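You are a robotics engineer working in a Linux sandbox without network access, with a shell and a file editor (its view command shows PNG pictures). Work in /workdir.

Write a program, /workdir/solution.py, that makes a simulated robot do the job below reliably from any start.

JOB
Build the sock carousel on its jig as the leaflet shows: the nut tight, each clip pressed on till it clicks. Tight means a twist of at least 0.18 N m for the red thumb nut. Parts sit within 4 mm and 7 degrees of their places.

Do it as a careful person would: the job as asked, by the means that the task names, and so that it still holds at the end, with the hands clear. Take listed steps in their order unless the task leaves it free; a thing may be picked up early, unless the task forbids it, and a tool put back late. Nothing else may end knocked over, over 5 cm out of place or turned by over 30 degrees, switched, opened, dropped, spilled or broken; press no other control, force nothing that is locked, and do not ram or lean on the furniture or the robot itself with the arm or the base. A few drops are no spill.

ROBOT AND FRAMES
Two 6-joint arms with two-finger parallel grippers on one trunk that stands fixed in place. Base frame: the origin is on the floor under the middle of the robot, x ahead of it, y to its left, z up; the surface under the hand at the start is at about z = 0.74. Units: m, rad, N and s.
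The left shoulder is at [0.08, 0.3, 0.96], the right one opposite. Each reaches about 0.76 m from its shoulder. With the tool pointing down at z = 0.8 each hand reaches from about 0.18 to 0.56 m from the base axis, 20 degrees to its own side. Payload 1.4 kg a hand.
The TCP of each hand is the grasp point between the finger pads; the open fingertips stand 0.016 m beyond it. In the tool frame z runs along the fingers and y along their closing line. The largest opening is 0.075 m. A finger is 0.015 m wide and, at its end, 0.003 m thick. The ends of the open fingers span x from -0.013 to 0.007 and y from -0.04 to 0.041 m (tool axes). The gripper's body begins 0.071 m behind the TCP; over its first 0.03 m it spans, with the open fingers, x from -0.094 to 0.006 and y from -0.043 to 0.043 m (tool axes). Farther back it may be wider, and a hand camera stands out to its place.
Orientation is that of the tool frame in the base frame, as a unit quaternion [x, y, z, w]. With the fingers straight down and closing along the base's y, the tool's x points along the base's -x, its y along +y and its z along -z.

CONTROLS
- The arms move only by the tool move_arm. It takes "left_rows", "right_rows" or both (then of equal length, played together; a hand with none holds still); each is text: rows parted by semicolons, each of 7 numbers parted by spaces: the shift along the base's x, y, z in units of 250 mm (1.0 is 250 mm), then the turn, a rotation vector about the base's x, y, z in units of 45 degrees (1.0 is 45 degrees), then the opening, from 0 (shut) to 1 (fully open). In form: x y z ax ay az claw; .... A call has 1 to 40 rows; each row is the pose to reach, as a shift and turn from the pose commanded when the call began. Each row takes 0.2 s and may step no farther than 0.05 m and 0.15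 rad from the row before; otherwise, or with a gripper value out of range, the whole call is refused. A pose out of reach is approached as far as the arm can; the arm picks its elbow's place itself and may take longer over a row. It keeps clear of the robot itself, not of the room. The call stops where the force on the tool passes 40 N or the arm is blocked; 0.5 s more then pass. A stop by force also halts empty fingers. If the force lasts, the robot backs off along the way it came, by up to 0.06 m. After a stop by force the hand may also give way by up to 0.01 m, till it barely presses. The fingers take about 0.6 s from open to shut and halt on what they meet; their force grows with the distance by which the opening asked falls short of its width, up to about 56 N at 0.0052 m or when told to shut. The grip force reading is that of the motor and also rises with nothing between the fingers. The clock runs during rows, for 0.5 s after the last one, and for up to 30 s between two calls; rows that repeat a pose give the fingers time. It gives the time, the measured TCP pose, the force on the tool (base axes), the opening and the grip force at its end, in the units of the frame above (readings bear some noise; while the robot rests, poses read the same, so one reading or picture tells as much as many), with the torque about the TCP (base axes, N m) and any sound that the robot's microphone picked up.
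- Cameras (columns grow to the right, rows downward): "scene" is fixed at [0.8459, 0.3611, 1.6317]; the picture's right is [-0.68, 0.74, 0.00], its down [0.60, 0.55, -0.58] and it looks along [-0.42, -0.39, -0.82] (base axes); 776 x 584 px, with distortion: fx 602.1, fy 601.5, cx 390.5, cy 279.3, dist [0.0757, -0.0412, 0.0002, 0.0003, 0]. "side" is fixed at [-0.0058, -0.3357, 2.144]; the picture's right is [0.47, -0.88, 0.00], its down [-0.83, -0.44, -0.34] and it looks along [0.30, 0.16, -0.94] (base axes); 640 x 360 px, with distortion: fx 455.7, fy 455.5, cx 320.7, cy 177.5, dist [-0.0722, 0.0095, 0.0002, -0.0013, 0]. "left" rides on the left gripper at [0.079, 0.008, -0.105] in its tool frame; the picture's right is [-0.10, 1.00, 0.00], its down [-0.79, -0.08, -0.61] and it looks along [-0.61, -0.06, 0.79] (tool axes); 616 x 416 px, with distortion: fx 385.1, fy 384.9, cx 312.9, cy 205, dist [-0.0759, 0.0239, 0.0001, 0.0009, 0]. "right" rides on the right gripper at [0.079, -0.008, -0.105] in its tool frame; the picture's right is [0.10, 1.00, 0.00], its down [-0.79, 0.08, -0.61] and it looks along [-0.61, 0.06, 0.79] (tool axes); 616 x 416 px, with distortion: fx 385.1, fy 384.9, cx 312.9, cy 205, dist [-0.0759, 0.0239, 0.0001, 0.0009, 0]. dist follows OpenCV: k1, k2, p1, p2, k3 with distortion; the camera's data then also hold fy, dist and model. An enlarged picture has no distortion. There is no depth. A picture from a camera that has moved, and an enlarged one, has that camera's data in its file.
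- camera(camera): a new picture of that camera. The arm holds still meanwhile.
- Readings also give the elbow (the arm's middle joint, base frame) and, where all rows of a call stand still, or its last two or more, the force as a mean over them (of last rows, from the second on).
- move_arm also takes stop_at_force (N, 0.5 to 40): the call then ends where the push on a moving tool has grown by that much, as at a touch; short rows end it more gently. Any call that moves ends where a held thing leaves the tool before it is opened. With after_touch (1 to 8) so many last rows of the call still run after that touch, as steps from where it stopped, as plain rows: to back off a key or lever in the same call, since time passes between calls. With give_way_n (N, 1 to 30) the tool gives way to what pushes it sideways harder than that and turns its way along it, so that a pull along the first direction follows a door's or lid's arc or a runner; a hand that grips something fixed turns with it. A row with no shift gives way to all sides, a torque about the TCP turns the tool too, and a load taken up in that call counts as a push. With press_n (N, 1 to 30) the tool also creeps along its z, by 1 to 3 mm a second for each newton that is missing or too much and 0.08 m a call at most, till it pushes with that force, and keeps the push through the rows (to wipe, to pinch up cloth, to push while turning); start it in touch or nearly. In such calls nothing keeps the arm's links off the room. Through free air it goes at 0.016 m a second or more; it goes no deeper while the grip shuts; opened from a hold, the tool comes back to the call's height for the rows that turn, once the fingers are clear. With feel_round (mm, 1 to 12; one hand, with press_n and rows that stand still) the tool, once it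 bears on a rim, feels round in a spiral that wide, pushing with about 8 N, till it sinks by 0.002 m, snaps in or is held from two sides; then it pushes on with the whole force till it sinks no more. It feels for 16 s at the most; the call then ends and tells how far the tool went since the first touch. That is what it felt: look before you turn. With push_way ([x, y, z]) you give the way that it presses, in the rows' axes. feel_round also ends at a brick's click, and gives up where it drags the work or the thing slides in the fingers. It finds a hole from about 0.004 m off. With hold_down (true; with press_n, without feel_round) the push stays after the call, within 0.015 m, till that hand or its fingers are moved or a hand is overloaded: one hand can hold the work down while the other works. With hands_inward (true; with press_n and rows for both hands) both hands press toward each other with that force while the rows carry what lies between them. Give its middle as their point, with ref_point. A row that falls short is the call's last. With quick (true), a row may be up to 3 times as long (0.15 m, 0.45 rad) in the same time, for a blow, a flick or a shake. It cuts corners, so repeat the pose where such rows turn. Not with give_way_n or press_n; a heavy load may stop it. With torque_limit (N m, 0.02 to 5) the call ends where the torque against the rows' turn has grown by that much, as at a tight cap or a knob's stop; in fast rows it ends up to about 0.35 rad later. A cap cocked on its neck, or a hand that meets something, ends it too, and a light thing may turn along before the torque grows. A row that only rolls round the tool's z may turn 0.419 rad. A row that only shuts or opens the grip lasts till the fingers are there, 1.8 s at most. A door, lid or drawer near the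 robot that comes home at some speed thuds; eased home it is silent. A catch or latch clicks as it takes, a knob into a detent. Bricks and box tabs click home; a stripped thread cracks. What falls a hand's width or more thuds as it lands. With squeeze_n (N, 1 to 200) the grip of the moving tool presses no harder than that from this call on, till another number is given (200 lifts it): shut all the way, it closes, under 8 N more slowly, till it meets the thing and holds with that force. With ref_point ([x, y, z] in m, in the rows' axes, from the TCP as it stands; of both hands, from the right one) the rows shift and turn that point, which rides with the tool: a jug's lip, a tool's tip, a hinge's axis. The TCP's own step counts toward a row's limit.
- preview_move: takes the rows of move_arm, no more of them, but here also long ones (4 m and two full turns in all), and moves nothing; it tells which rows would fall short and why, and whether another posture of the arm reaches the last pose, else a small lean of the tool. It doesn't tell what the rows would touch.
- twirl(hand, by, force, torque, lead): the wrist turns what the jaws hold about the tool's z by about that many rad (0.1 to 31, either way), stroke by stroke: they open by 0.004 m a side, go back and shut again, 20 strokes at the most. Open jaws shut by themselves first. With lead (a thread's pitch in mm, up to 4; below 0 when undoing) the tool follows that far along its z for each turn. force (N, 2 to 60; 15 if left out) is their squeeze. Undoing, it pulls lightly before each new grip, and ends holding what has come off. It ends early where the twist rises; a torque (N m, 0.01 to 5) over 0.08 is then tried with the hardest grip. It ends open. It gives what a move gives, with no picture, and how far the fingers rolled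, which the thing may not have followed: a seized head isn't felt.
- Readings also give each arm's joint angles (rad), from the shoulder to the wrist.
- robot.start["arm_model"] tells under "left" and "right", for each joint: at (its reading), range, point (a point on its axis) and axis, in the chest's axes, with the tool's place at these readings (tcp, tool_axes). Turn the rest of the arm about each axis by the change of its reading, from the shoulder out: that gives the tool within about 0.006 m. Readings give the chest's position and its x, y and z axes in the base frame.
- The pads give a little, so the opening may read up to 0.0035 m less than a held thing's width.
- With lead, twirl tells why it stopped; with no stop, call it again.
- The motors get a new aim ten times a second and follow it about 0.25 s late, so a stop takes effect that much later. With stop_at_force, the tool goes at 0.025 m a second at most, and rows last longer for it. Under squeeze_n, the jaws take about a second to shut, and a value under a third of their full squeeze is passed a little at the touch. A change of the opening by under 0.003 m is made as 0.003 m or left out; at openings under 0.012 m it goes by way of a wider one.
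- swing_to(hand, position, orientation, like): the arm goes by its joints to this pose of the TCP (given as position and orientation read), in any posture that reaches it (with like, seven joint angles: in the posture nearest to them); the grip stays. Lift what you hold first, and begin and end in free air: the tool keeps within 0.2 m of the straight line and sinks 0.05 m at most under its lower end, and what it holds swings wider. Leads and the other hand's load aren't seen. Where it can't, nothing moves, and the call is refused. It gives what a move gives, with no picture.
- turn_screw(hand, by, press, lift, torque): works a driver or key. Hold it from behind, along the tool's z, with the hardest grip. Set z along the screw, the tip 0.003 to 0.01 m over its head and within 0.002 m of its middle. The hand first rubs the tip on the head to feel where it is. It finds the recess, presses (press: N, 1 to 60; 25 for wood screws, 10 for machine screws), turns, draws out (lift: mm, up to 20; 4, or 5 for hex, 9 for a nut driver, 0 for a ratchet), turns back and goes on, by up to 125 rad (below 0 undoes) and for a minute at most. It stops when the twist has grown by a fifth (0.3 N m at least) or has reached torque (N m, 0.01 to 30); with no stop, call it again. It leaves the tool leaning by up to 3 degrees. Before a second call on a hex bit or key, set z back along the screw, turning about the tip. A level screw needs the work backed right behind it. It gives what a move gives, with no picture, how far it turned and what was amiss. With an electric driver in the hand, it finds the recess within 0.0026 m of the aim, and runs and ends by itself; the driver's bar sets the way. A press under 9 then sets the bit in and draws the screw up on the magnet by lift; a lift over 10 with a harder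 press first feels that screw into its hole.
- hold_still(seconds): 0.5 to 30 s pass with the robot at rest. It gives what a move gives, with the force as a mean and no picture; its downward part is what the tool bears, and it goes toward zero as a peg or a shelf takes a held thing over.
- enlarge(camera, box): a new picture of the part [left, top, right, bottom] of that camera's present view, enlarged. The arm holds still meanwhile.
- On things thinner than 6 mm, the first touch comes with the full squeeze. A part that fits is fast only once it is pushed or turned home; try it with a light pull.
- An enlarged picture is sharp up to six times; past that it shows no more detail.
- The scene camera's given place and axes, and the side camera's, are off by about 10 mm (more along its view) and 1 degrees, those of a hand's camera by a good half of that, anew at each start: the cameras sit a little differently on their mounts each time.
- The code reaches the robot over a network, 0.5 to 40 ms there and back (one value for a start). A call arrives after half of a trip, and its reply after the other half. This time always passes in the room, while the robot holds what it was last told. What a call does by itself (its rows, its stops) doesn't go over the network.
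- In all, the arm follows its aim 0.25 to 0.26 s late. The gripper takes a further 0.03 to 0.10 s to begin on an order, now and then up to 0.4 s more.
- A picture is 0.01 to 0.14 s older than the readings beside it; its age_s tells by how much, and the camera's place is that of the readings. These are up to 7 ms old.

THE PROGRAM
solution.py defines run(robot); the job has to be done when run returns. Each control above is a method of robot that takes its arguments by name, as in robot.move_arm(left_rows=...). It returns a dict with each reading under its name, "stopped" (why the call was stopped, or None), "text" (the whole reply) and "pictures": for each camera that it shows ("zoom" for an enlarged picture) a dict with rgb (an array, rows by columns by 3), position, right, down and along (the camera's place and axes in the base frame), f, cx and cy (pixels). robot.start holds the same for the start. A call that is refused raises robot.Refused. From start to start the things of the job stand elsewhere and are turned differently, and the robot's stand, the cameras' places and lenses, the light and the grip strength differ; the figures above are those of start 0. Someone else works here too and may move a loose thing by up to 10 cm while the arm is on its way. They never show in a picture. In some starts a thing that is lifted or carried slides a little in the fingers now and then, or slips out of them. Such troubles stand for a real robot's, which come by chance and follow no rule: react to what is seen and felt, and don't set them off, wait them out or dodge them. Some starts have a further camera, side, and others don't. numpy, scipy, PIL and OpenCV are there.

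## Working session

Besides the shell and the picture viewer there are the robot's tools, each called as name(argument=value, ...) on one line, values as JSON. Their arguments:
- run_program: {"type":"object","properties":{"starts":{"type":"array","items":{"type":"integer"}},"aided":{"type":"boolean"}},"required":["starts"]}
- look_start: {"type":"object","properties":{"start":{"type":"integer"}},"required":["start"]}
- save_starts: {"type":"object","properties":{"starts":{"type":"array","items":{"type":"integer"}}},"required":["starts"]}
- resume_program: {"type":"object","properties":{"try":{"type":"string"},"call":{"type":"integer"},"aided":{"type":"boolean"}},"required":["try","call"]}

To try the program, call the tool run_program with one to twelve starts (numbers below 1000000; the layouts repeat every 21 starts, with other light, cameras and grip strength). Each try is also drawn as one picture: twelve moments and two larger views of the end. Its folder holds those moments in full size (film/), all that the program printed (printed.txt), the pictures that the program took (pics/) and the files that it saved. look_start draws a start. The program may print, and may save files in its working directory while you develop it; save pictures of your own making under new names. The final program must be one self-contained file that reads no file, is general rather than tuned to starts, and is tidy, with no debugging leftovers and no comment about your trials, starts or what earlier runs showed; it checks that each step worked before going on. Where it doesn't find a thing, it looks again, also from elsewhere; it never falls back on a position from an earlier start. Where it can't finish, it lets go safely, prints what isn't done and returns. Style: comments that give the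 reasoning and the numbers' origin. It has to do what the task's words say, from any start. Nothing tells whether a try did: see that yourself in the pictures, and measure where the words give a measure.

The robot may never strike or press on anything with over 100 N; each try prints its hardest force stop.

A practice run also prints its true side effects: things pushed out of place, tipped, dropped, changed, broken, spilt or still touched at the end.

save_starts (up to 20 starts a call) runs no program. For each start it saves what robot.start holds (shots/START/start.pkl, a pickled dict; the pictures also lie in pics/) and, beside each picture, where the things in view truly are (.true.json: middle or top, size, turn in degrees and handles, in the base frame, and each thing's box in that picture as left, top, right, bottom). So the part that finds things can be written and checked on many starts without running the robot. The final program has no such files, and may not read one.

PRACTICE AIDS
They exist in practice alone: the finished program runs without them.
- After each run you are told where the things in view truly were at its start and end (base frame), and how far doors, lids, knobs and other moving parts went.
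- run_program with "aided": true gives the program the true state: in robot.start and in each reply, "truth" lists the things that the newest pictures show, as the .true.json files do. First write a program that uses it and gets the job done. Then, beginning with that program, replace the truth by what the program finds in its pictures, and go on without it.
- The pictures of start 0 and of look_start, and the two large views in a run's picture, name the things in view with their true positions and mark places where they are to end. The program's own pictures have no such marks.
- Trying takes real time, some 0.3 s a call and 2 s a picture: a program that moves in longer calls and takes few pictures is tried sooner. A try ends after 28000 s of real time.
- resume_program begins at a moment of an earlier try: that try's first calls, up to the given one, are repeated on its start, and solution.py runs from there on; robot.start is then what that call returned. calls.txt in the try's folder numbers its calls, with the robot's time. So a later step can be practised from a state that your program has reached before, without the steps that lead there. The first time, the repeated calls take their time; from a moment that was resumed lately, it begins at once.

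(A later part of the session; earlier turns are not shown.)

```bash
cd /workdir && cat src/55_room.py src/60_hand.py src/70_cell.py
```

```text
# ---------------------------------------------------------------- keeping clear

def hand_balls(hand, opening):
    """Balls (x, y, z, radius) that cover a gripper and its camera, in the tool's frame."""
    return hand_balls_mm(hand, round(opening / MM))


@functools.lru_cache(maxsize=None)
def hand_balls_mm(hand, opening):
    points, opening = [], opening * MM
    for k, piece in enumerate(fingers(opening)):
        # Close together at the fingertips, which work beside thin pegs.
        step = (3, 5, 8, 12, 12)[k % 5] * MM
        for along in np.linspace(0, 1, int((piece[0, 2] - piece[4, 2]) / step) + 2)[:-1]:
            ring = piece[:4] + along * (piece[4:] - piece[:4])
            for front, back in (ring[[0, 2]], ring[[1, 3]]):
                points += list(np.linspace(front, back, int((front[0] - back[0]) / step) + 2))
    half = opening / 2 / MM + 15
    balls = [(x, y, -62, 12) for x in (-4, -24, -44, -64, -85) for y in (-half, 0, half)]
    balls += [(x, y, -80, 11) for x in (-4, -24, -44, -64, -85) for y in (-37, -18, 0, 18, 37)]
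    balls += [(-44, 0, z, 32) for z in (-105, -130)] + [(-85, 0, z, 24) for z in (-105, -125)]
    balls += [(85, 8 * SIDE[hand], -112, 19)] + [(x, 8 * SIDE[hand], -130 + x / 5, 8) for x in range(-10, 70, 13)]
    return np.vstack([np.c_[points, np.zeros(len(points))], np.array(balls) * MM])


def arm_balls(hand, q):
    """Balls that cover an arm from its elbow to its wrist, for a posture or many."""
    out = np.stack([np.cos(q[..., 0]), -SIDE[hand] * np.sin(q[..., 0]), 0 * q[..., 0]], -1)

    def lean(angle):
        return np.sin(angle)[..., None] * out + np.cos(angle)[..., None] * Z

    pitch = q[..., 1:4].sum(axis=-1)
    elbow = arm_base(hand) + 0.02 * out + UPPER_ARM * lean(q[..., 1])
    knuckle = elbow + FOREARM * lean(q[..., 1] + q[..., 2] - FOREARM_KINK)
    wrist = knuckle + WRIST * lean(pitch)
    centres = [elbow + (knuckle - elbow) * k / 5 for k in range(6)] + [wrist, wrist + 0.04 * lean(pitch - np.pi / 2)]
    centres = np.stack(centres, -2)
    return np.concatenate([centres, np.full(centres.shape[:-1] + (1,), 0.04)], -1)


def carried(tools, balls):
    """Balls of the tool's frame in the room, for a pose or many."""
    centres = balls[..., :3] @ np.swapaxes(tools[..., :3, :3], -1, -2) + tools[..., None, :3, 3]
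    return np.concatenate([centres, np.broadcast_to(balls[..., 3:], centres.shape[:-1] + (1,))], -1)


def clearance(balls, solids, enough=0.04):
    """The least distance from each cloud of balls to the solids, up to enough."""
    centres, radii = balls[..., :3], balls[..., 3]
    least = np.full(balls.shape[:-2], enough)
    low, high = (centres - radii[..., None]).min(axis=-2), (centres + radii[..., None]).max(axis=-2)
    for solid in solids:
        reach = np.abs(solid.place[:3, :3]) @ solid.half + enough
        near = np.all((low < solid.place[:3, 3] + reach) & (high > solid.place[:3, 3] - reach), axis=-1)
        if near.any():
            least[near] = np.minimum(least[near], (solid.distance(centres[near]) - radii[near]).min(axis=-1))
    return least


def own_room(hand, q, balls):
    """The distance from balls that a hand carries to its own arm's base and upper arm."""
    shoulder, elbow = arm_base(hand), arm_balls(hand, q)[..., :1, :3]
    centres, radii, upper = balls[..., :3] - shoulder, balls[..., 3], elbow - shoulder
    along = np.clip((centres * upper).sum(axis=-1, keepdims=True) / (upper * upper).sum(axis=-1, keepdims=True), 0, 1)
    to_base = solid_post(65, -80, 60).distance(centres)
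    return (np.minimum(np.linalg.norm(centres - along * upper, axis=-1) - 0.05, to_base) - radii).min(axis=-1)


TABLE_SOLID = solid_box(-2000, 2000, -2000, 2000, 0, TABLE / MM)


def strain(q):
    """How awkward postures are: near 0 for easy ones, and infinite within 3 degrees of a joint's
    end or with the elbow all but straight."""
    low = np.where(np.arange(6) == 2, FOREARM_KINK + 0.15, LOW)
    room = np.nan_to_num(np.minimum(q - low, HIGH - q))
    cost = (np.maximum(1 - room / [0.3, 0.3, 0.6, 0.25, 0.5, 0.3], 0) ** 2).sum(axis=-1)
    return np.where(room.min(axis=-1) > 0.05, cost, np.inf)


# ---------------------------------------------------------------- moving a hand

WIDEST = 75 * MM


class Trouble(Exception):
    """A step didn't work; whoever catches this looks again and tries anew."""


class Lacking(Exception):
    """Something is missing without which the work can't go on."""


class Hand:
    """One arm. Poses that go in and out are true ones; the calibration turns them into readings."""

    def __init__(self, robot, name, calibration):
        self.robot, self.name, self.calibration = robot, name, calibration
        self.q, self.trail, self.reply = None, np.zeros(6), None
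        self.held = self.grip = None
        self.heard = ""
        self.note(robot.start)
        self.opening = self.width
        self.any_view = View(robot.start["pictures"][name], name)
        self.any_view.rgb = self.any_view.tones = None

    def note(self, reply):
        self.reply = reply
        self.read = pose(reply[self.name + "_position"], Rotation.from_quat(reply[self.name + "_orientation"]).as_matrix())
        q = inverse(self.name, self.read)
        if np.isnan(q).any():
            q = np.delete(reply[self.name + "_joint angles"], 2)
        if self.q is not None:
            # A joint that turns back takes up its slack within about 0.006 rad.
            self.trail = np.clip(self.trail + (q - self.q) / 0.003, -1, 1)
        self.q, self.width, self.heard = q, reply[self.name + "_grip_width"], self.heard + str(reply.get("heard", ""))
        self.force, self.torque = np.array(reply[self.name + "_wrist_force"]), np.array(reply[self.name + "_torque"])
        return reply

    @property
    def tool(self):
        return self.calibration.tool(self.name, self.q, self.trail)

    def frame(self, points, margin):
        """The part of the camera's picture that shows some points, with a margin in metres round them."""
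        view = self.any_view
        seen = apply(inv(self.tool @ self.calibration.mount(self.name)), points)
        uv = np.clip(view.pixels(seen), 0, view.size - 1)
        half = (np.ptp(uv, axis=0) / 2 + margin * view.f / seen[:, 2].mean()) / view.size
        half = np.clip(half.max(), 0.125, 0.49) * view.size
        middle = np.clip((uv.min(axis=0) + uv.max(axis=0)) / 2, half, view.size - 1 - half)
        return [*(middle - half), *(middle + half)]

    def zoom(self, points, margin):
        return self.look(self.frame(points, margin))

    def look(self, box=None):
        if box is None:
            view = View(self.robot.camera(camera=self.name)["pictures"][self.name], self.name)
        else:
            view = View(self.robot.enlarge(camera=self.name, box=[int(b) for b in box])["pictures"]["zoom"], self.name)
        q = inverse(self.name, view.given @ inv(MOUNT[self.name]))
        view.q = self.q if np.isnan(q).any() else q
        view.terms = Calibration.terms(self.name, view.q, self.trail)
        view.pose, view.opening = self.calibration.camera(view), self.width
        return view

    def play(self, steps, **options):
        """Plays rows; a step is a shift and a turn from the pose commanded so far."""
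        claw = np.clip(self.opening / WIDEST, 0, 1)
        rows = "; ".join(" ".join(f"{v:.6f}" for v in (*(s[:3] / 0.25), *(s[3:] / (45 * DEG)), claw)) for s in steps)
        reply = self.note(self.robot.move_arm(**{self.name + "_rows": rows}, **options))
        if self.held is not None and self.width < 1 * MM:
            raise Trouble(f"the {self.held.kind.name} slipped out of the fingers")
        if "out of reach" in reply["text"]:
            raise Trouble(f"the {self.name} arm can't reach a pose")
        return reply

    def slide(self, step, pace=0.03, rest=0, **options):
        """Moves straight by a step, pace metres to the row."""
        count = int(max(norm(step[:3]) / pace, norm(step[3:]) / 0.12)) + 1
        return self.play([step * min(k / count, 1) for k in range(1, count + rest + 1)], **options)

    def joints_for(self, tool, trail=np.zeros(6)):
        q = self.calibration.joints(self.name, tool, trail)
        if np.isnan(q).any():
            raise Trouble("a pose is out of reach")
        return q

    def step_to(self, tool):
        """The step that brings the tool truly to a pose, with the slack that the joints take up."""
        here, there = self.calibration.rough_joints(self.name, np.array([self.tool, tool]))
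        return gap(self.read, forward(self.name, self.joints_for(tool, np.clip(self.trail + np.nan_to_num(there - here) / 0.0008, -1, 1))))

    def settle(self, tool, within=1 * MM, pace=0.03, tries=4):
        """Goes straight to a pose, and makes up for what the soft joints leave undone."""
        for _ in range(tries):
            miss = gap(self.tool, tool)
            if norm(miss[:3]) < within and norm(miss[3:]) < 0.5 * DEG + within / 0.2:
                break
            if self.slide(self.step_to(tool), pace)["stopped"]:
                raise Trouble("the arm was stopped: " + str(self.reply["stopped"]))
        return gap(self.tool, tool)

    def sweep(self, postures):
        """Follows straight lines in joint angles through the postures."""
        path = np.vstack([np.linspace(a, b, int(np.abs(b - a).max() / 0.015) + 2)[1:]
                          for a, b in zip([self.q] + postures, postures)])
        poses = [forward(self.name, q) for q in path]
        while poses:
            steps, last, origin = [], np.zeros(6), self.read
            # A row may step 0.05 m and 0.15 rad; the first and last ones are shorter, to ease the arm.
            while poses and len(steps) < 39 and norm(last[3:]) < 2.5:
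                ease = 0.55 if not steps or len(poses) < 8 else 1.0
                step = gap(origin, poses.pop(0))
                while poses:
                    ahead = gap(origin, poses[0])
                    if norm((ahead - last)[:3]) > 0.048 * ease or norm((ahead - last)[3:]) > 0.145 * ease:
                        break
                    step = ahead
                    poses.pop(0)
                steps.append(step)
                last = step
            if self.play(steps)["stopped"]:
                raise Trouble("the arm was stopped: " + str(self.reply["stopped"]))

    def trace_path(self, tools, rest=0, **options):
        """Moves through true poses, one to a row, the first being about where the tool is. Whatever
        push the hand exerts there is kept up on the way."""
        rough = self.calibration.rough_joints(self.name, np.array(tools))
        trails = np.vstack([self.trail, np.clip(np.diff(rough, axis=0) / 0.003, -1, 1)])
        reads = [forward(self.name, self.joints_for(tool, trail)) for tool, trail in zip(tools, trails)]
        return self.play([gap(reads[0], read) for read in reads[1:] + reads[-1:] * rest], **options)

    def open(self, opening, **options):
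        self.opening = opening
        return self.play([np.zeros(6)], **options)

    def balls(self, opening=None):
        balls = hand_balls(self.name, self.width if opening is None else opening)
        return balls if self.held is None else np.vstack([balls, carried(self.grip, self.held.kind.balls)])

    def solids(self):
        """This arm as an obstacle to the other one."""
        balls = np.vstack([arm_balls(self.name, self.q), carried(self.tool, np.array([(-10, 0, -10, 45), (-44, 0, -70, 80), (85, 0, -112, 25)]) * MM),
                           np.c_[np.linspace(arm_base(self.name), chain(self.name, self.q)[1][2], 4), np.full(4, 0.05)]])
        return [Solid(pose(b[:3]), -np.full(3, b[3] / MM + 15), np.full(3, b[3] / MM + 15), True) for b in balls]


# ---------------------------------------------------------------- the work place

def aimed(z, x_hint):
    """Axes with this z, and x as near to the hint as can be."""
    z = unit(np.asarray(z, float))
    x = unit(x_hint - (x_hint @ z) * z)
    return np.array([x, np.cross(z, x), z]).T


def drawn_in(q, share):
    """A posture on the way to one with the hand high and near the shoulder."""
    return q + share * (np.r_[q[0], 0.1, 1.5, 1.3, q[4:]] - q)


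def raised(hand, q, height, way=Z):
    high = inverse(hand.name, pose(height * way) @ forward(hand.name, q))
    return high if np.isfinite(strain(high)) else drawn_in(q, height / 0.3)


class Part:
    def __init__(self, kind, place):
        self.kind, self.place = kind, place
        self.fitted, self.sharp = False, 0.0

    @property
    def middle(self):
        return apply(self.place, self.kind.middle)

    def solids(self):
        return [s.at(self.place) for s in self.kind.solids]


class Cell:
    """The robot, and what it knows of the things on the table."""

    # Drawn in and turned outward, a hand is clear of the table and of the other arm's work.
    PARKED = np.array([-0.6, -0.25, 1.75, 1.3, np.pi / 2, 0])

    def __init__(self, robot):
        self.robot, self.calibration = robot, Calibration()
        self.hands = {name: Hand(robot, name, self.calibration) for name in SIDE}
        self.leaflet = self.board = self.table = self.hub = self.last_laid = None
        self.parts, self.last_seen = [], np.array([0.4, 0, TABLE])
        self.jig_known = self.surveyed = self.tight = self.checked = False
        self.turned = 0.0
        # The hand and the pose with which a part is being taken or fitted, and those with which that went wrong.
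        self.attempt, self.shunned, self.fumbles = None, [], 0
        self.random = np.random.default_rng(0)

    @property
    def jig(self):
        return self.calibration.jig

    def other(self, hand):
        return self.hands["left" if hand.name == "right" else "right"]

    def obstacles(self, without=()):
        solids = [TABLE_SOLID] + TRUNK_SOLIDS
        for place, pieces in ((self.jig if self.jig_known else None, JIG_SOLIDS), (self.leaflet, LEAFLET_SOLIDS), (self.board, BOARD_SOLIDS),
                              (self.table, WALL_SOLIDS)):
            solids += [s.at(place) for s in pieces if place is not None]
        held = [hand.held for hand in self.hands.values()]
        return solids + [s for part in self.parts if part not in held and part not in without for s in part.solids()]

    def room_at(self, hand, postures, balls, solids):
        """The clearance of an arm in each posture."""
        tools = np.array([self.calibration.tool(hand.name, q) for q in postures])
        postures, balls = np.array(postures), carried(tools, balls)
        return np.minimum(clearance(np.concatenate([balls, arm_balls(hand.name, postures)], axis=1), solids),
                          own_room(hand.name, postures, balls) + 10 * MM)

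    def route(self, hand, goal, margin):
        """Postures to pass on the way to goal, or None. An end may have less room than the
        margin; the way then has to gain room as it leaves that end."""
        balls, solids = hand.balls(), self.obstacles() + self.other(hand).solids()
        ends = np.minimum(self.room_at(hand, [hand.q, goal], balls, solids), margin) - 1.5 * MM

        def free(a, b):
            path = np.linspace(a, b, int(np.abs(b - a).max() / 0.04) + 3)
            need = np.minimum(ends[0] + 0.05 * np.abs(path - hand.q).max(axis=1), ends[1] + 0.05 * np.abs(path - goal).max(axis=1))
            return np.all(self.room_at(hand, path, balls, solids) >= np.minimum(need, margin))

        def arches(a, b):
            yield [b]
            for lifted, amounts in ((functools.partial(raised, hand), (0.04, 0.09, 0.15)), (drawn_in, (0.5, 1))):
                for amount in amounts:
                    first, last = lifted(a, amount), lifted(b, amount)
                    yield from ([lifted((a + b) / 2, amount), b], [first, b], [last, b], [first, last, b])
            for _ in range(10):
                between = self.random.uniform(np.minimum(a, b), np.maximum(a, b))
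                yield [raised(hand, a, 0.06), drawn_in(between, self.random.random()), raised(hand, b, 0.06), b]

        def doorway(q):
            """The roomiest of some postures that can be had straight from one in a narrow place."""
            near = [q] + [raised(hand, q, self.random.uniform(0.03, 0.09), unit(self.random.normal(size=3) + Z)) for _ in range(30)]
            return next((near[k] for k in np.argsort(-self.room_at(hand, near, balls, solids)) if free(q, near[k])), q)

        def ways():
            yield from arches(hand.q, goal)
            for _ in range(2):
                first, last = doorway(hand.q), doorway(goal)
                yield from ([first] + way + [goal] for way in arches(first, last))

        return next((way for way in ways() if all(free(a, b) for a, b in zip([hand.q] + way, way))), None)

    def travel(self, hand, goal, margin=15 * MM):
        """Takes a hand to a posture through free air; the other one makes room first."""
        other = self.other(hand)
        if goal is not self.PARKED and np.abs(other.q - self.PARKED).max() > 0.2:
            self.travel(other, self.PARKED)
        way = self.route(hand, goal, margin) or self.route(hand, goal, margin / 2) or self.route(hand, goal, 2 * MM)
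        if way is None:
            raise Trouble(f"no free way for the {hand.name} arm")
        hand.sweep(way)

    def reopen(self, hand, opening):
        """Sets an empty hand's opening, after drawing back from whatever stands between or beside its fingers."""
        if abs(opening - hand.opening) > 0.5 * MM:
            swept = np.vstack([hand.balls(width) for width in np.linspace(hand.width, opening, 4)])
            near = [hand.q] + [raised(hand, hand.q, height, way) for height in (0.02, 0.04, 0.07) for way in (-hand.tool[:3, 2], Z)]
            rooms = self.room_at(hand, near, swept, self.obstacles())
            if first := np.argmax(rooms >= min(rooms.max(), 10 * MM)):
                self.travel(hand, near[first])
            hand.open(opening)

    def fixed_views(self):
        views = []
        for name in self.robot.start["pictures"]:
            if name not in SIDE:
                view = View(self.robot.camera(camera=name)["pictures"][name], name)
                view.pose = self.calibration.camera(view)
                views.append(view)
        return views

    # ------------------------------------------------------------ finding the jig, and calibrating on it

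    def blockers(self, view, without=()):
        """What may stand between a camera and a thing, in the camera's frame."""
        back = inv(view.pose)
        things = [(part.kind.shape, back @ part.place, 1.5 * MM) for part in self.parts
                  if part not in without and view.inside(view.project(part.middle), -150)
                  and all(part is not hand.held for hand in self.hands.values())]
        if view.camera in SIDE:
            hand, own = self.hands[view.camera], inv(self.calibration.mount(view.camera))
            things.append((hand_shape(view.opening), own, 1.2 * MM))
            if hand.held is not None and hand.held not in without:
                things.append((hand.held.kind.shape, own @ hand.grip, 2 * MM))
        return things

    def sight_fingers(self, view):
        """The fingers in a hand's own picture tell where its camera sits."""
        shape = Shape(fingers(view.opening, 4))
        shape.sharp[:] = False
        seen = inv(self.calibration.mount(view.camera))
        offset, _ = Edges(view, shape, seen, spacing=3).best_shift(28)
        seen = nudge(seen, np.r_[offset / view.f * 0.12, 0, 0, 0, 0])
        x, covariance, (score,) = fit_edges([(view, shape, lambda x: nudge(seen, x), ())], [5 * MM] * 3 + [1 * DEG] * 3, (14, 9, 5, 3))
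        if score > 0.45:
            self.calibration.add(view, "hand", nudge(seen, x), covariance + np.diag([0.3 * MM] * 3 + [0.3 * DEG] * 3) ** 2)
            view.pose = self.calibration.camera(view)
        return score > 0.45

    def sight_jig(self, view):
        """Fits the jig to a view, and adds that to the calibration. Tells whether it was seen."""
        seen, unsure = self.calibration.expect(view, "jig")
        blockers = self.blockers(view)
        doubt = np.sqrt(unsure[0, 0] + unsure[1, 1]) / seen[2, 3] * view.f
        hub = HUB if not any(part.fitted for part in self.parts) else None
        if doubt > 6:
            offset, _ = Edges(view, RIM, seen, blockers).best_shift(int(min(3.5 * doubt, 130)))
            moved = np.r_[(view.pixels(seen[:3, 3]) + offset - view.centre) / view.f, 1]
            seen = pose(rotation=rot(np.cross(unit(seen[:3, 3]), unit(moved)))) @ seen
            x, _, _ = fit_edges([(view, RIM, lambda x: nudge(seen, x), blockers)], [0.01, 0.01, 0.02, 0.07, 0.07, 0.07], (24, 16, 10, 5))
            seen = nudge(seen, x)
        if hub and (doubt > 6 or np.trace(unsure[3:, 3:]) > (2 * DEG) ** 2):
            turns = np.arange(-36, 36, 3) * DEG
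            scores = [Edges(view, hub, seen @ turn(Z, a), blockers, 2.5).best_shift(3)[1] for a in turns]
            seen = seen @ turn(Z, turns[np.argmax(scores)])
        targets = [(view, shape, lambda x: nudge(seen, x), blockers) for shape in (RIM, hub) if shape]
        x, covariance, scores = fit_edges(targets, [5 * MM] * 3 + [3 * DEG] * 3, (8, 5, 3))
        if scores[0] < 0.3 or scores[-1] < 0.25:
            return False
        self.calibration.add(view, "jig", nudge(seen, x), covariance)
        view.pose = self.calibration.camera(view)
        return True

    def viewpoints(self, hand, point, distances, count):
        """Random postures from which a hand's camera has a point just above its fingertips."""
        tools = []
        for _ in range(count):
            lean = rot(np.r_[self.random.uniform(-0.8, 0.8, 2), 0])
            axes = lean @ rot(Z * self.random.uniform(-np.pi, np.pi)) @ DOWN
            camera = pose(rotation=axes) @ self.calibration.mount(hand.name)
            ray = unit(np.array([self.random.uniform(-0.2, 0.2), self.random.uniform(-0.3, -0.2), 1]))
            tools.append(pose(point - apply(camera, ray * self.random.uniform(*distances)), axes))
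        postures = self.calibration.rough_joints(hand.name, np.array(tools))
        return postures[strain(postures) < 0.8]

    def calibrate(self, hand, count=8):
        """Looks at the jig from the postures that teach most about this arm. Returns the views."""
        solids = self.obstacles()
        postures = self.viewpoints(hand, self.jig[:3, 3], (0.2, 0.42), 1500)[:150]
        room = self.room_at(hand, postures, hand_balls(hand.name, WIDEST), solids)
        views = []
        for q in postures[room > 0.035]:
            view = SimpleNamespace(camera=hand.name, q=q, terms=Calibration.terms(hand.name, q, np.zeros(6)))
            camera = self.calibration.camera(view)
            view.steep, view.distance = -unit(self.jig[:3, 3] - camera[:3, 3])[2], norm(self.jig[:3, 3] - camera[:3, 3])
            if view.steep > 0.55:
                views.append(view)
        seen, own, taken = 0, 0, []

        def worth(view):
            if seen == 0:
                return view.steep - 3 * abs(view.distance - 0.3) - 0.1 * np.abs(view.q - hand.q).max()
            _, rates, noise = self.calibration.predict(view, "jig")
            noise = noise + np.diag([1.5 * MM] * 3 + [0.6 * DEG] * 3) ** 2 * view.distance ** 2
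            gain = np.linalg.slogdet(np.eye(6) + np.linalg.solve(noise, rates @ self.calibration.covariance @ rates.T))[1]
            return gain - 0.15 * gain * np.abs(view.q - hand.q).max()

        for _ in range(2 * count):
            if seen == count or not views:
                break
            goal = views.pop(int(np.argmax([worth(v) for v in views]))).q
            self.reopen(hand, 45 * MM if own else WIDEST)
            self.travel(hand, goal, 30 * MM)
            view = hand.look()
            if own < 2:
                own += self.sight_fingers(view)
            seen += self.sight_jig(view)
            taken.append(view)
        if seen < 3:
            raise Trouble(f"the {hand.name} camera doesn't find the jig")
        return taken

    def locate_jig(self):
        """Finds the jig roughly: in the first pictures, then with the arms out of the way, then
        with the hands' cameras from several places."""
        views = [View(picture, name) for name, picture in self.robot.start["pictures"].items()]
        for hand in self.hands.values():
            self.travel(hand, self.PARKED)
        fixed = self.fixed_views()
        finds = [find_rim(view) for view in views + fixed]
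        for name, azimuth in (("left", 0.4), ("right", 0.4), ("left", -0.1), ("right", -0.1), ("left", 0.8), ("right", 0.8)):
            # The board and the floor score up to about 0.4.
            if max(score for _, score in finds) > 0.55:
                break
            self.travel(self.hands[name], np.array([azimuth, 0, 1.3, 1.3, np.pi / 2, 0]))
            finds.append(find_rim(self.hands[name].look()))
        middle, score = max(finds, key=lambda find: find[1])
        if score < 0.45:
            raise Trouble("the jig isn't to be seen")
        self.calibration.jig_guess, self.jig_known = pose(middle), True
        self.leaflet, _ = find_leaflet(fixed, middle)
```

```bash
cd /workdir && cat full.py dev.py rec.py ed.py sim.py a7.py tt.sh; cat src/10_base.py | head -50
```

```text
import sys,os
os.environ['OMP_NUM_THREADS']='1'
sys.path.insert(0,'/workdir')
from dev import *
def run(robot):
    dev_run(robot)
from core import *
import pickle
from PIL import Image
np.set_printoptions(precision=3,suppress=True,linewidth=170)
def draw(view,items,scale=1,box=None):
    im=cv2.resize(view.rgb,None,fx=scale,fy=scale,interpolation=cv2.INTER_CUBIC)
    for it in items:
        shape,seen=it[:2];bl=it[2] if len(it)>2 else ();col=it[3] if len(it)>3 else (255,0,255)
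        e=Edges(view,shape,seen,bl,spacing=4/scale)
        for u in (e.uv+.5)*scale-.5: cv2.circle(im,(int(round(u[0]*16)),int(round(u[1]*16))),10,col,-1,cv2.LINE_AA,4)
    if box is not None: im=im[int(box[1]*scale):int(box[3]*scale),int(box[0]*scale):int(box[2]*scale)]
    return im
def grid(ims,out,cols=3,w=None,labels=None):
    if w: ims=[cv2.resize(i,(w,int(i.shape[0]*w/i.shape[1])),interpolation=cv2.INTER_AREA if w<i.shape[1] else cv2.INTER_CUBIC) for i in ims]
    H=max(i.shape[0] for i in ims);W=max(i.shape[1] for i in ims);rows=-(-len(ims)//cols)
    M=np.zeros((rows*H,cols*W,3),np.uint8)
    for k,i in enumerate(ims):
        y,x=k//cols*H,k%cols*W;M[y:y+i.shape[0],x:x+i.shape[1]]=i
        cv2.putText(M,str(labels[k] if labels else k),(x+4,y+16),0,.5,(255,255,0),1,cv2.LINE_AA)
    Image.fromarray(M).save(out)
def loadpic(path):
    import json
    d=json.load(open(path+'.json'));d['rgb']=np.array(Image.open(path+'.png').convert('RGB'));return d
def tcp(r,h): return pose(r[h+'_position'],Rotation.from_quat(r[h+'_orientation']).as_matrix())
def ba(items,make,G,free,iters=4,reach=4,prior=(.004,.004,.01,.06,.06,.06),gsig=2.):
    """items: list of dict(views=[(view,Tcam_from_group,blockers)],S=pose); make(g)->list of shapes' (pieces,marks)"""
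    G=dict(G)
    for it in range(iters):
        defs=make(G);shapes=[Shape(*d) for d in defs]
        def corners(g): return [np.vstack(list(d[0])+[m[0] for m in d[1]]) for d in make(g)]
        c0=corners(G);dc=[[(b-a)/1e-3 for a,b in zip(c0,corners({**G,k:G[k]+1e-3}))] for k in free]
        H=np.eye(len(free))/gsig**2;b=np.zeros(len(free));back=[];sc=[]
        for item in items:
            S=item['S'];A=[];B=[];r=[];w=[]
            for v,T,bl in item['views']:
                for si,sh in enumerate(shapes):
                    e=Edges(v,sh,T@S,bl,3.)
                    if len(e)<8: continue
                    e.search(reach+1);miss,ww=e.match(T@S,max(.8,reach/3));o=e.offsets(T@S)
                    A.append(np.array([e.offsets(T@nudge(S,s))-o for s in np.eye(6)*1e-6]).T*1e6)
                    p0=e.points;cols=[]
                    for d in dc:
                        dd=d[si][sh.edges[e.edge]];e.points=p0+1e-2*(dd[:,0]*(1-e.share[:,None])+dd[:,1]*e.share[:,None]);cols.append((e.offsets(T@S)-o)*100)
                    B.append(np.array(cols).T);r.append(miss);w.append(ww)
            A,B,r,w=np.vstack(A),np.vstack(B),np.concatenate(r),np.concatenate(w);item['score']=w.mean();sc.append(w.mean())
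            Hi=np.linalg.inv(A.T@(A*w[:,None])+np.diag(np.array(item.get('prior',prior))**-2.));AB=A.T@(B*w[:,None]);ar=A.T@(r*w)
            H+=B.T@(B*w[:,None])-AB.T@Hi@AB;b+=B.T@(r*w)-AB.T@Hi@ar;back.append((Hi,AB,ar))
        d=np.linalg.solve(H,b)
        for k,x in zip(free,d): G[k]+=x
        for item,(Hi,AB,ar) in zip(items,back): item['S']=nudge(item['S'],Hi@(ar-AB@d))
    print('score',np.round(np.mean(sc),3),{k:round(float(v),2) for k,v in G.items()})
    return G
def full(v):
    r,g,b=np.log(cv2.GaussianBlur(v.rgb.astype(np.float32),(0,0),0.8)+12).transpose(2,0,1)
    v.tones=np.dstack([(r+g+b)/3,1.2*(r-g),0.9*(r+g)/2-0.9*b]);v.known_slopes={};return v
NAMED={'hub':HUB,'rim':RIM,'leaflet':LEAFLET,'board':BOARD,**{k.name:k.shape for k in KINDS}}
class Tracer:
    """dev: logs to trace.txt, streams views to views.pkl, saves the state at each step"""
    def __init__(s): s.f=open('trace.txt','w');s.v=open('views.pkl','wb');s.last=None;s.troubles=[]
    def line(s,*a): print(*[np.round(x,1) if isinstance(x,np.ndarray) else round(x,3) if isinstance(x,float) else x for x in a],file=s.f,flush=True)
    def __call__(s,cell,tag,view,*a):
        import rec,time
        n=cell.robot.n;cell.robot.note=s.line
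        if view is not None:
            things,a=a[0],a[1:]
            pickle.dump((n,tag,rec.slim(view),[(next(k for k,x in NAMED.items() if x is sh),p) for sh,p in things],{h.name:(h.grip,h.held and h.held.kind.name) for h in cell.hands.values()}),s.v);s.v.flush()
        if tag=='step': rec.save(cell,f'state{n}.pkl');a+=('sim',round(cell.robot.time),'wall',round(time.time()-cell.robot.t0),'cpu',round(time.process_time()))
        if tag=='TROUBLE' and isinstance(a[1],ValueError): import traceback;s.line(''.join(traceback.format_exception(a[1])));a=('VALUEERROR '+a[0],)
        if tag=='TROUBLE': a=a[:1];s.troubles.append(f'{n} {a[0]}');rec.save(cell,f'trouble{n}.pkl')
        s.line(n,tag,*a)
def dev_run(robot,state=None,action=None):
    import rec,traceback,time
    cv2.setNumThreads(1);tr=Tracer();Cell.trace=lambda s,*a:tr(s,*a)
    c=rec.load(state,robot) if state else Builder(rec.Rec(robot));c.robot.note=tr.line
    try:
        if not state and action: c.survey()
        action(c) if action else c.build()
    except Exception as e:
        tr.line(traceback.format_exc());print('CRASH',repr(e))
    if not action:
        try: c.leave()
        except Exception as e: tr.line(traceback.format_exc())
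    rec.save(c,'end.pkl')
    print([len(c.fitted(k)) for k in KINDS],c.robot.n,'calls, wall',round(time.time()-c.robot.t0),'cpu',round(time.process_time()),tr.troubles[:8])
# dev only: records calls, lets a state be saved and resumed
import pickle,time,numpy as np,copy,cv2
class Rec:
    def __init__(s,robot,n=0): s.r=robot;s.n=n;s.start=robot.start;s.Refused=robot.Refused;s.t0=time.time();s.f=open('log.pkl','wb');s.note=None;s.time=0
    def __getattr__(s,name):
        if name.startswith('__') or name in('r','n','log'): raise AttributeError(name)
        f=getattr(s.r,name)
        def g(**kw):
            out=f(**kw);s.n+=1;s.time=out.get('time',s.time)
            pickle.dump((s.n,name,kw,{k:v for k,v in out.items() if k!='pictures'}),s.f);s.f.flush()
            if s.note and (out.get('stopped') or out.get('heard')): s.note(s.n,'  !',out.get('stopped'),out.get('heard'))
            return out
        return g
def stream(path):
    with open(path,'rb') as f:
        while True:
            try: yield pickle.load(f)
            except (EOFError,pickle.UnpicklingError): return
def slim(v):
    v=copy.copy(v);v.tones=None;v.known_slopes={};return v
def save(cell,path):
    r=cell.robot;cell.robot=None
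    for h in cell.hands.values(): h.robot=None;h.reply={k:v for k,v in h.reply.items() if k!='pictures'}
    pickle.dump((r.n,cell),open(path,'wb'));cell.robot=r
    for h in cell.hands.values(): h.robot=r
def relink(cell):
    import core
    for p in cell.parts: p.kind=next(k for k in core.KINDS if k.name==p.kind.name)
    for k,v in dict(last_laid=None,shunned=[],attempt=None,surveyed=True,hub=cell.jig,tight=False,fumbles=0,checked=False,turned=0.0).items(): cell.__dict__.setdefault(k,v)
    return cell
def load(path,robot):
    n,cell=pickle.load(open(path,'rb'));r=Rec(robot,n);cell.robot=r
    for h in cell.hands.values(): h.robot=r;h.note(robot.start)
    return relink(cell)
def state(path): return relink(pickle.load(open(path,'rb'))[1])
def edit(p,*pairs):
    p='/workdir/src/'+p+'.py';s=open(p).read()
    for a,b in pairs:
        if isinstance(a,tuple):
            i=s.index(a[0]);j=s.index(a[1],i) if a[1] else len(s);s=s[:i]+b+s[j:]
        else:
            assert s.count(a)==1,(p,a,s.count(a));s=s.replace(a,b)
    open(p,'w').write(s)
# offline planning test on true layouts
from dev import *
import rec,sys,time
Cell.trace=lambda *a:None
def scene(s):
    c=rec.relink(pickle.load(open('/workdir/scenes.pkl','rb'))[s]);c.last_laid=None;return c
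def desc(p):
    g=p.grasp;r=f"[{g.swivel/DEG:.0f},{g.tilt/DEG:.0f}]" if g.swivel or g.tilt else '[end]' if g.width>.04 else '[peg]' if g.width<.006 else ''
    return f"{p.hand.name[0]}{p.cost:.1f}{r}"+('' if p.final else '>')
def fit_all(c,kind):
    for p in c.loose(kind):
        p.place=c.vacant(ARM,c.slots())[0] if kind is ARM else c.vacant(kind,c.pegs(kind))[0] if kind in CLIPS else c.on_stud(12 if kind is DISC else 24)[0];p.fitted=True
def simulate(c,s):
    out=[];t0=time.time();bad=0
    for kind in KINDS:
        o=[];n=0
        while c.loose(kind) and n<22:
            n+=1
            plan=(c.choose_arm() if kind is ARM else c.choose_clip(kind) if kind in CLIPS else c.plan_for(c.loose(kind)[0],c.on_stud(HEAD_TOP if kind is DISC else STUD_TOP))) or c.make_room(kind)
            if plan is None:
                p=c.loose(kind)[0];t=time.time();sh=cheapest((c.plan_shove(p,h,np.array(list(c.shoves(p))),d) for d in ((.008,.035),(0,0)) for h in c.hands.values()),-.5)
                if sh is None: break
                o.append(f"[shove {sh.hand.name[0]} {sh.drag} {p.middle[:2].round(3)} by {(sh.shift[:2]/MM).round()} at {(sh.path[2][:2,3]/MM).round()} z{sh.path[1][:3,2].round(2)} {time.time()-t:.0f}s]");p.place=pose(sh.shift*.8)@p.place;continue
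            o.append(('' if plan.part.kind is kind else 'N')+desc(plan));plan.part.place=plan.goal;plan.part.fitted=plan.final;c.last_laid=plan.part
            if kind is NUT and plan.final: plan.part.place=shift(z=-.009)@plan.goal;h,g,st=c.choose_stroke(plan.part.place);o.append(f'[{plan.grasp.lean/DEG:.0f} turn {h.name[0]} {st/DEG:.0f} lean {np.arccos(-g[2,2])/DEG:.0f}]')
        for p in c.loose(kind): o.append(f"FAIL({p.middle[0]:.3f},{p.middle[1]:.3f},{p.middle[2]:.3f} {heading(p.place[:3,:3]@kind.length)/DEG:.0f})");bad+=1
        fit_all(c,kind);out.append(kind.name[:1]+' '+' '.join(x for x in o if '[' in x or 'N' in x or 'F' in x or float(x[1:4])>1.2)+f' ({n})')
    print(s,f'bad {bad} {time.time()-t0:.0f}s',' | '.join(out),flush=True)
if __name__=='__main__':
    for s in map(int,sys.argv[1:]): simulate(scene(s),s)
from tru import *
import re
from show import load
rows=[]
for r in sorted(glob.glob('runs/033_*')+glob.glob('runs/029_*')+glob.glob('runs/027_*')):
    r=r[5:];L={n:o for n,_,_,o in log(r)};T=tr(r);out=[]
    for n,tag,v,P,G in load(r):
        if tag!='held' or 'clip' not in P[0][0] or 'truth' not in L[n]: continue
        k,p=P[0];kind=next(x for x in KINDS if x.name==k)
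        if p[2,2]<.8: continue
        mid=apply(p,kind.middle);t=[x for x in L[n]['truth'] if kind.colour in x['name'] and norm(np.array(x['centre'])-mid)<.02]
        if not t: continue
        t=t[0];est=np.arccos(p[2,2])/DEG;line=[l for l in T[n] if ' held ' in l][0].split()
        side=abs(G[v.camera][0][2,2])<.8
        rows.append((r,n,k,side,t['tilt'],est,float(line[2]),float(line[3]),(np.array(t['centre'])-mid)/MM))
pickle.dump(rows,open('held.pkl','wb'))
for side in (True,False):
    a=np.array([(x[4],x[5]) for x in rows if x[3]==side]);print(side,len(a),np.percentile(a[:,0],[50,90,95,99]),np.percentile(a[:,1],[50,90,95,99]).round(1))
for x in rows:
    if x[4]>5 or x[5]>5: print(x[:5],round(x[5],1),x[6:8],x[8].round(1))
#!/bin/bash
awk -v a=$2 -v b=$3 '$1>=a && $1<=b' runs/*$1/trace.txt | cut -c1-150
import contextlib
import copy
import functools
from types import SimpleNamespace

import cv2
import numpy as np
from scipy.optimize import linear_sum_assignment
from scipy.spatial import ConvexHull
from scipy.spatial.transform import Rotation

MM = 0.001
DEG = np.pi / 180
X, Y, Z = np.eye(3)


# ---------------------------------------------------------------- poses (4 x 4 matrices)

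def rot(vector):
    return cv2.Rodrigues(np.asarray(vector, float))[0]


def rotvec(matrix):
    return Rotation.from_matrix(matrix[:3, :3]).as_rotvec()


def pose(position=(0, 0, 0), rotation=None):
    t = np.eye(4)
    t[:3, 3] = position
    if rotation is not None:
        t[:3, :3] = rotation
    return t


def shift(x=0.0, y=0.0, z=0.0):
    return pose((x, y, z))


def turn(axis, angle):
    return pose(rotation=rot(np.asarray(axis) * angle))


def inv(t):
    return pose(-t[:3, :3].T @ t[:3, 3], t[:3, :3].T)


def apply(t, points):
    return np.asarray(points) @ t[:3, :3].T + t[:3, 3]
```

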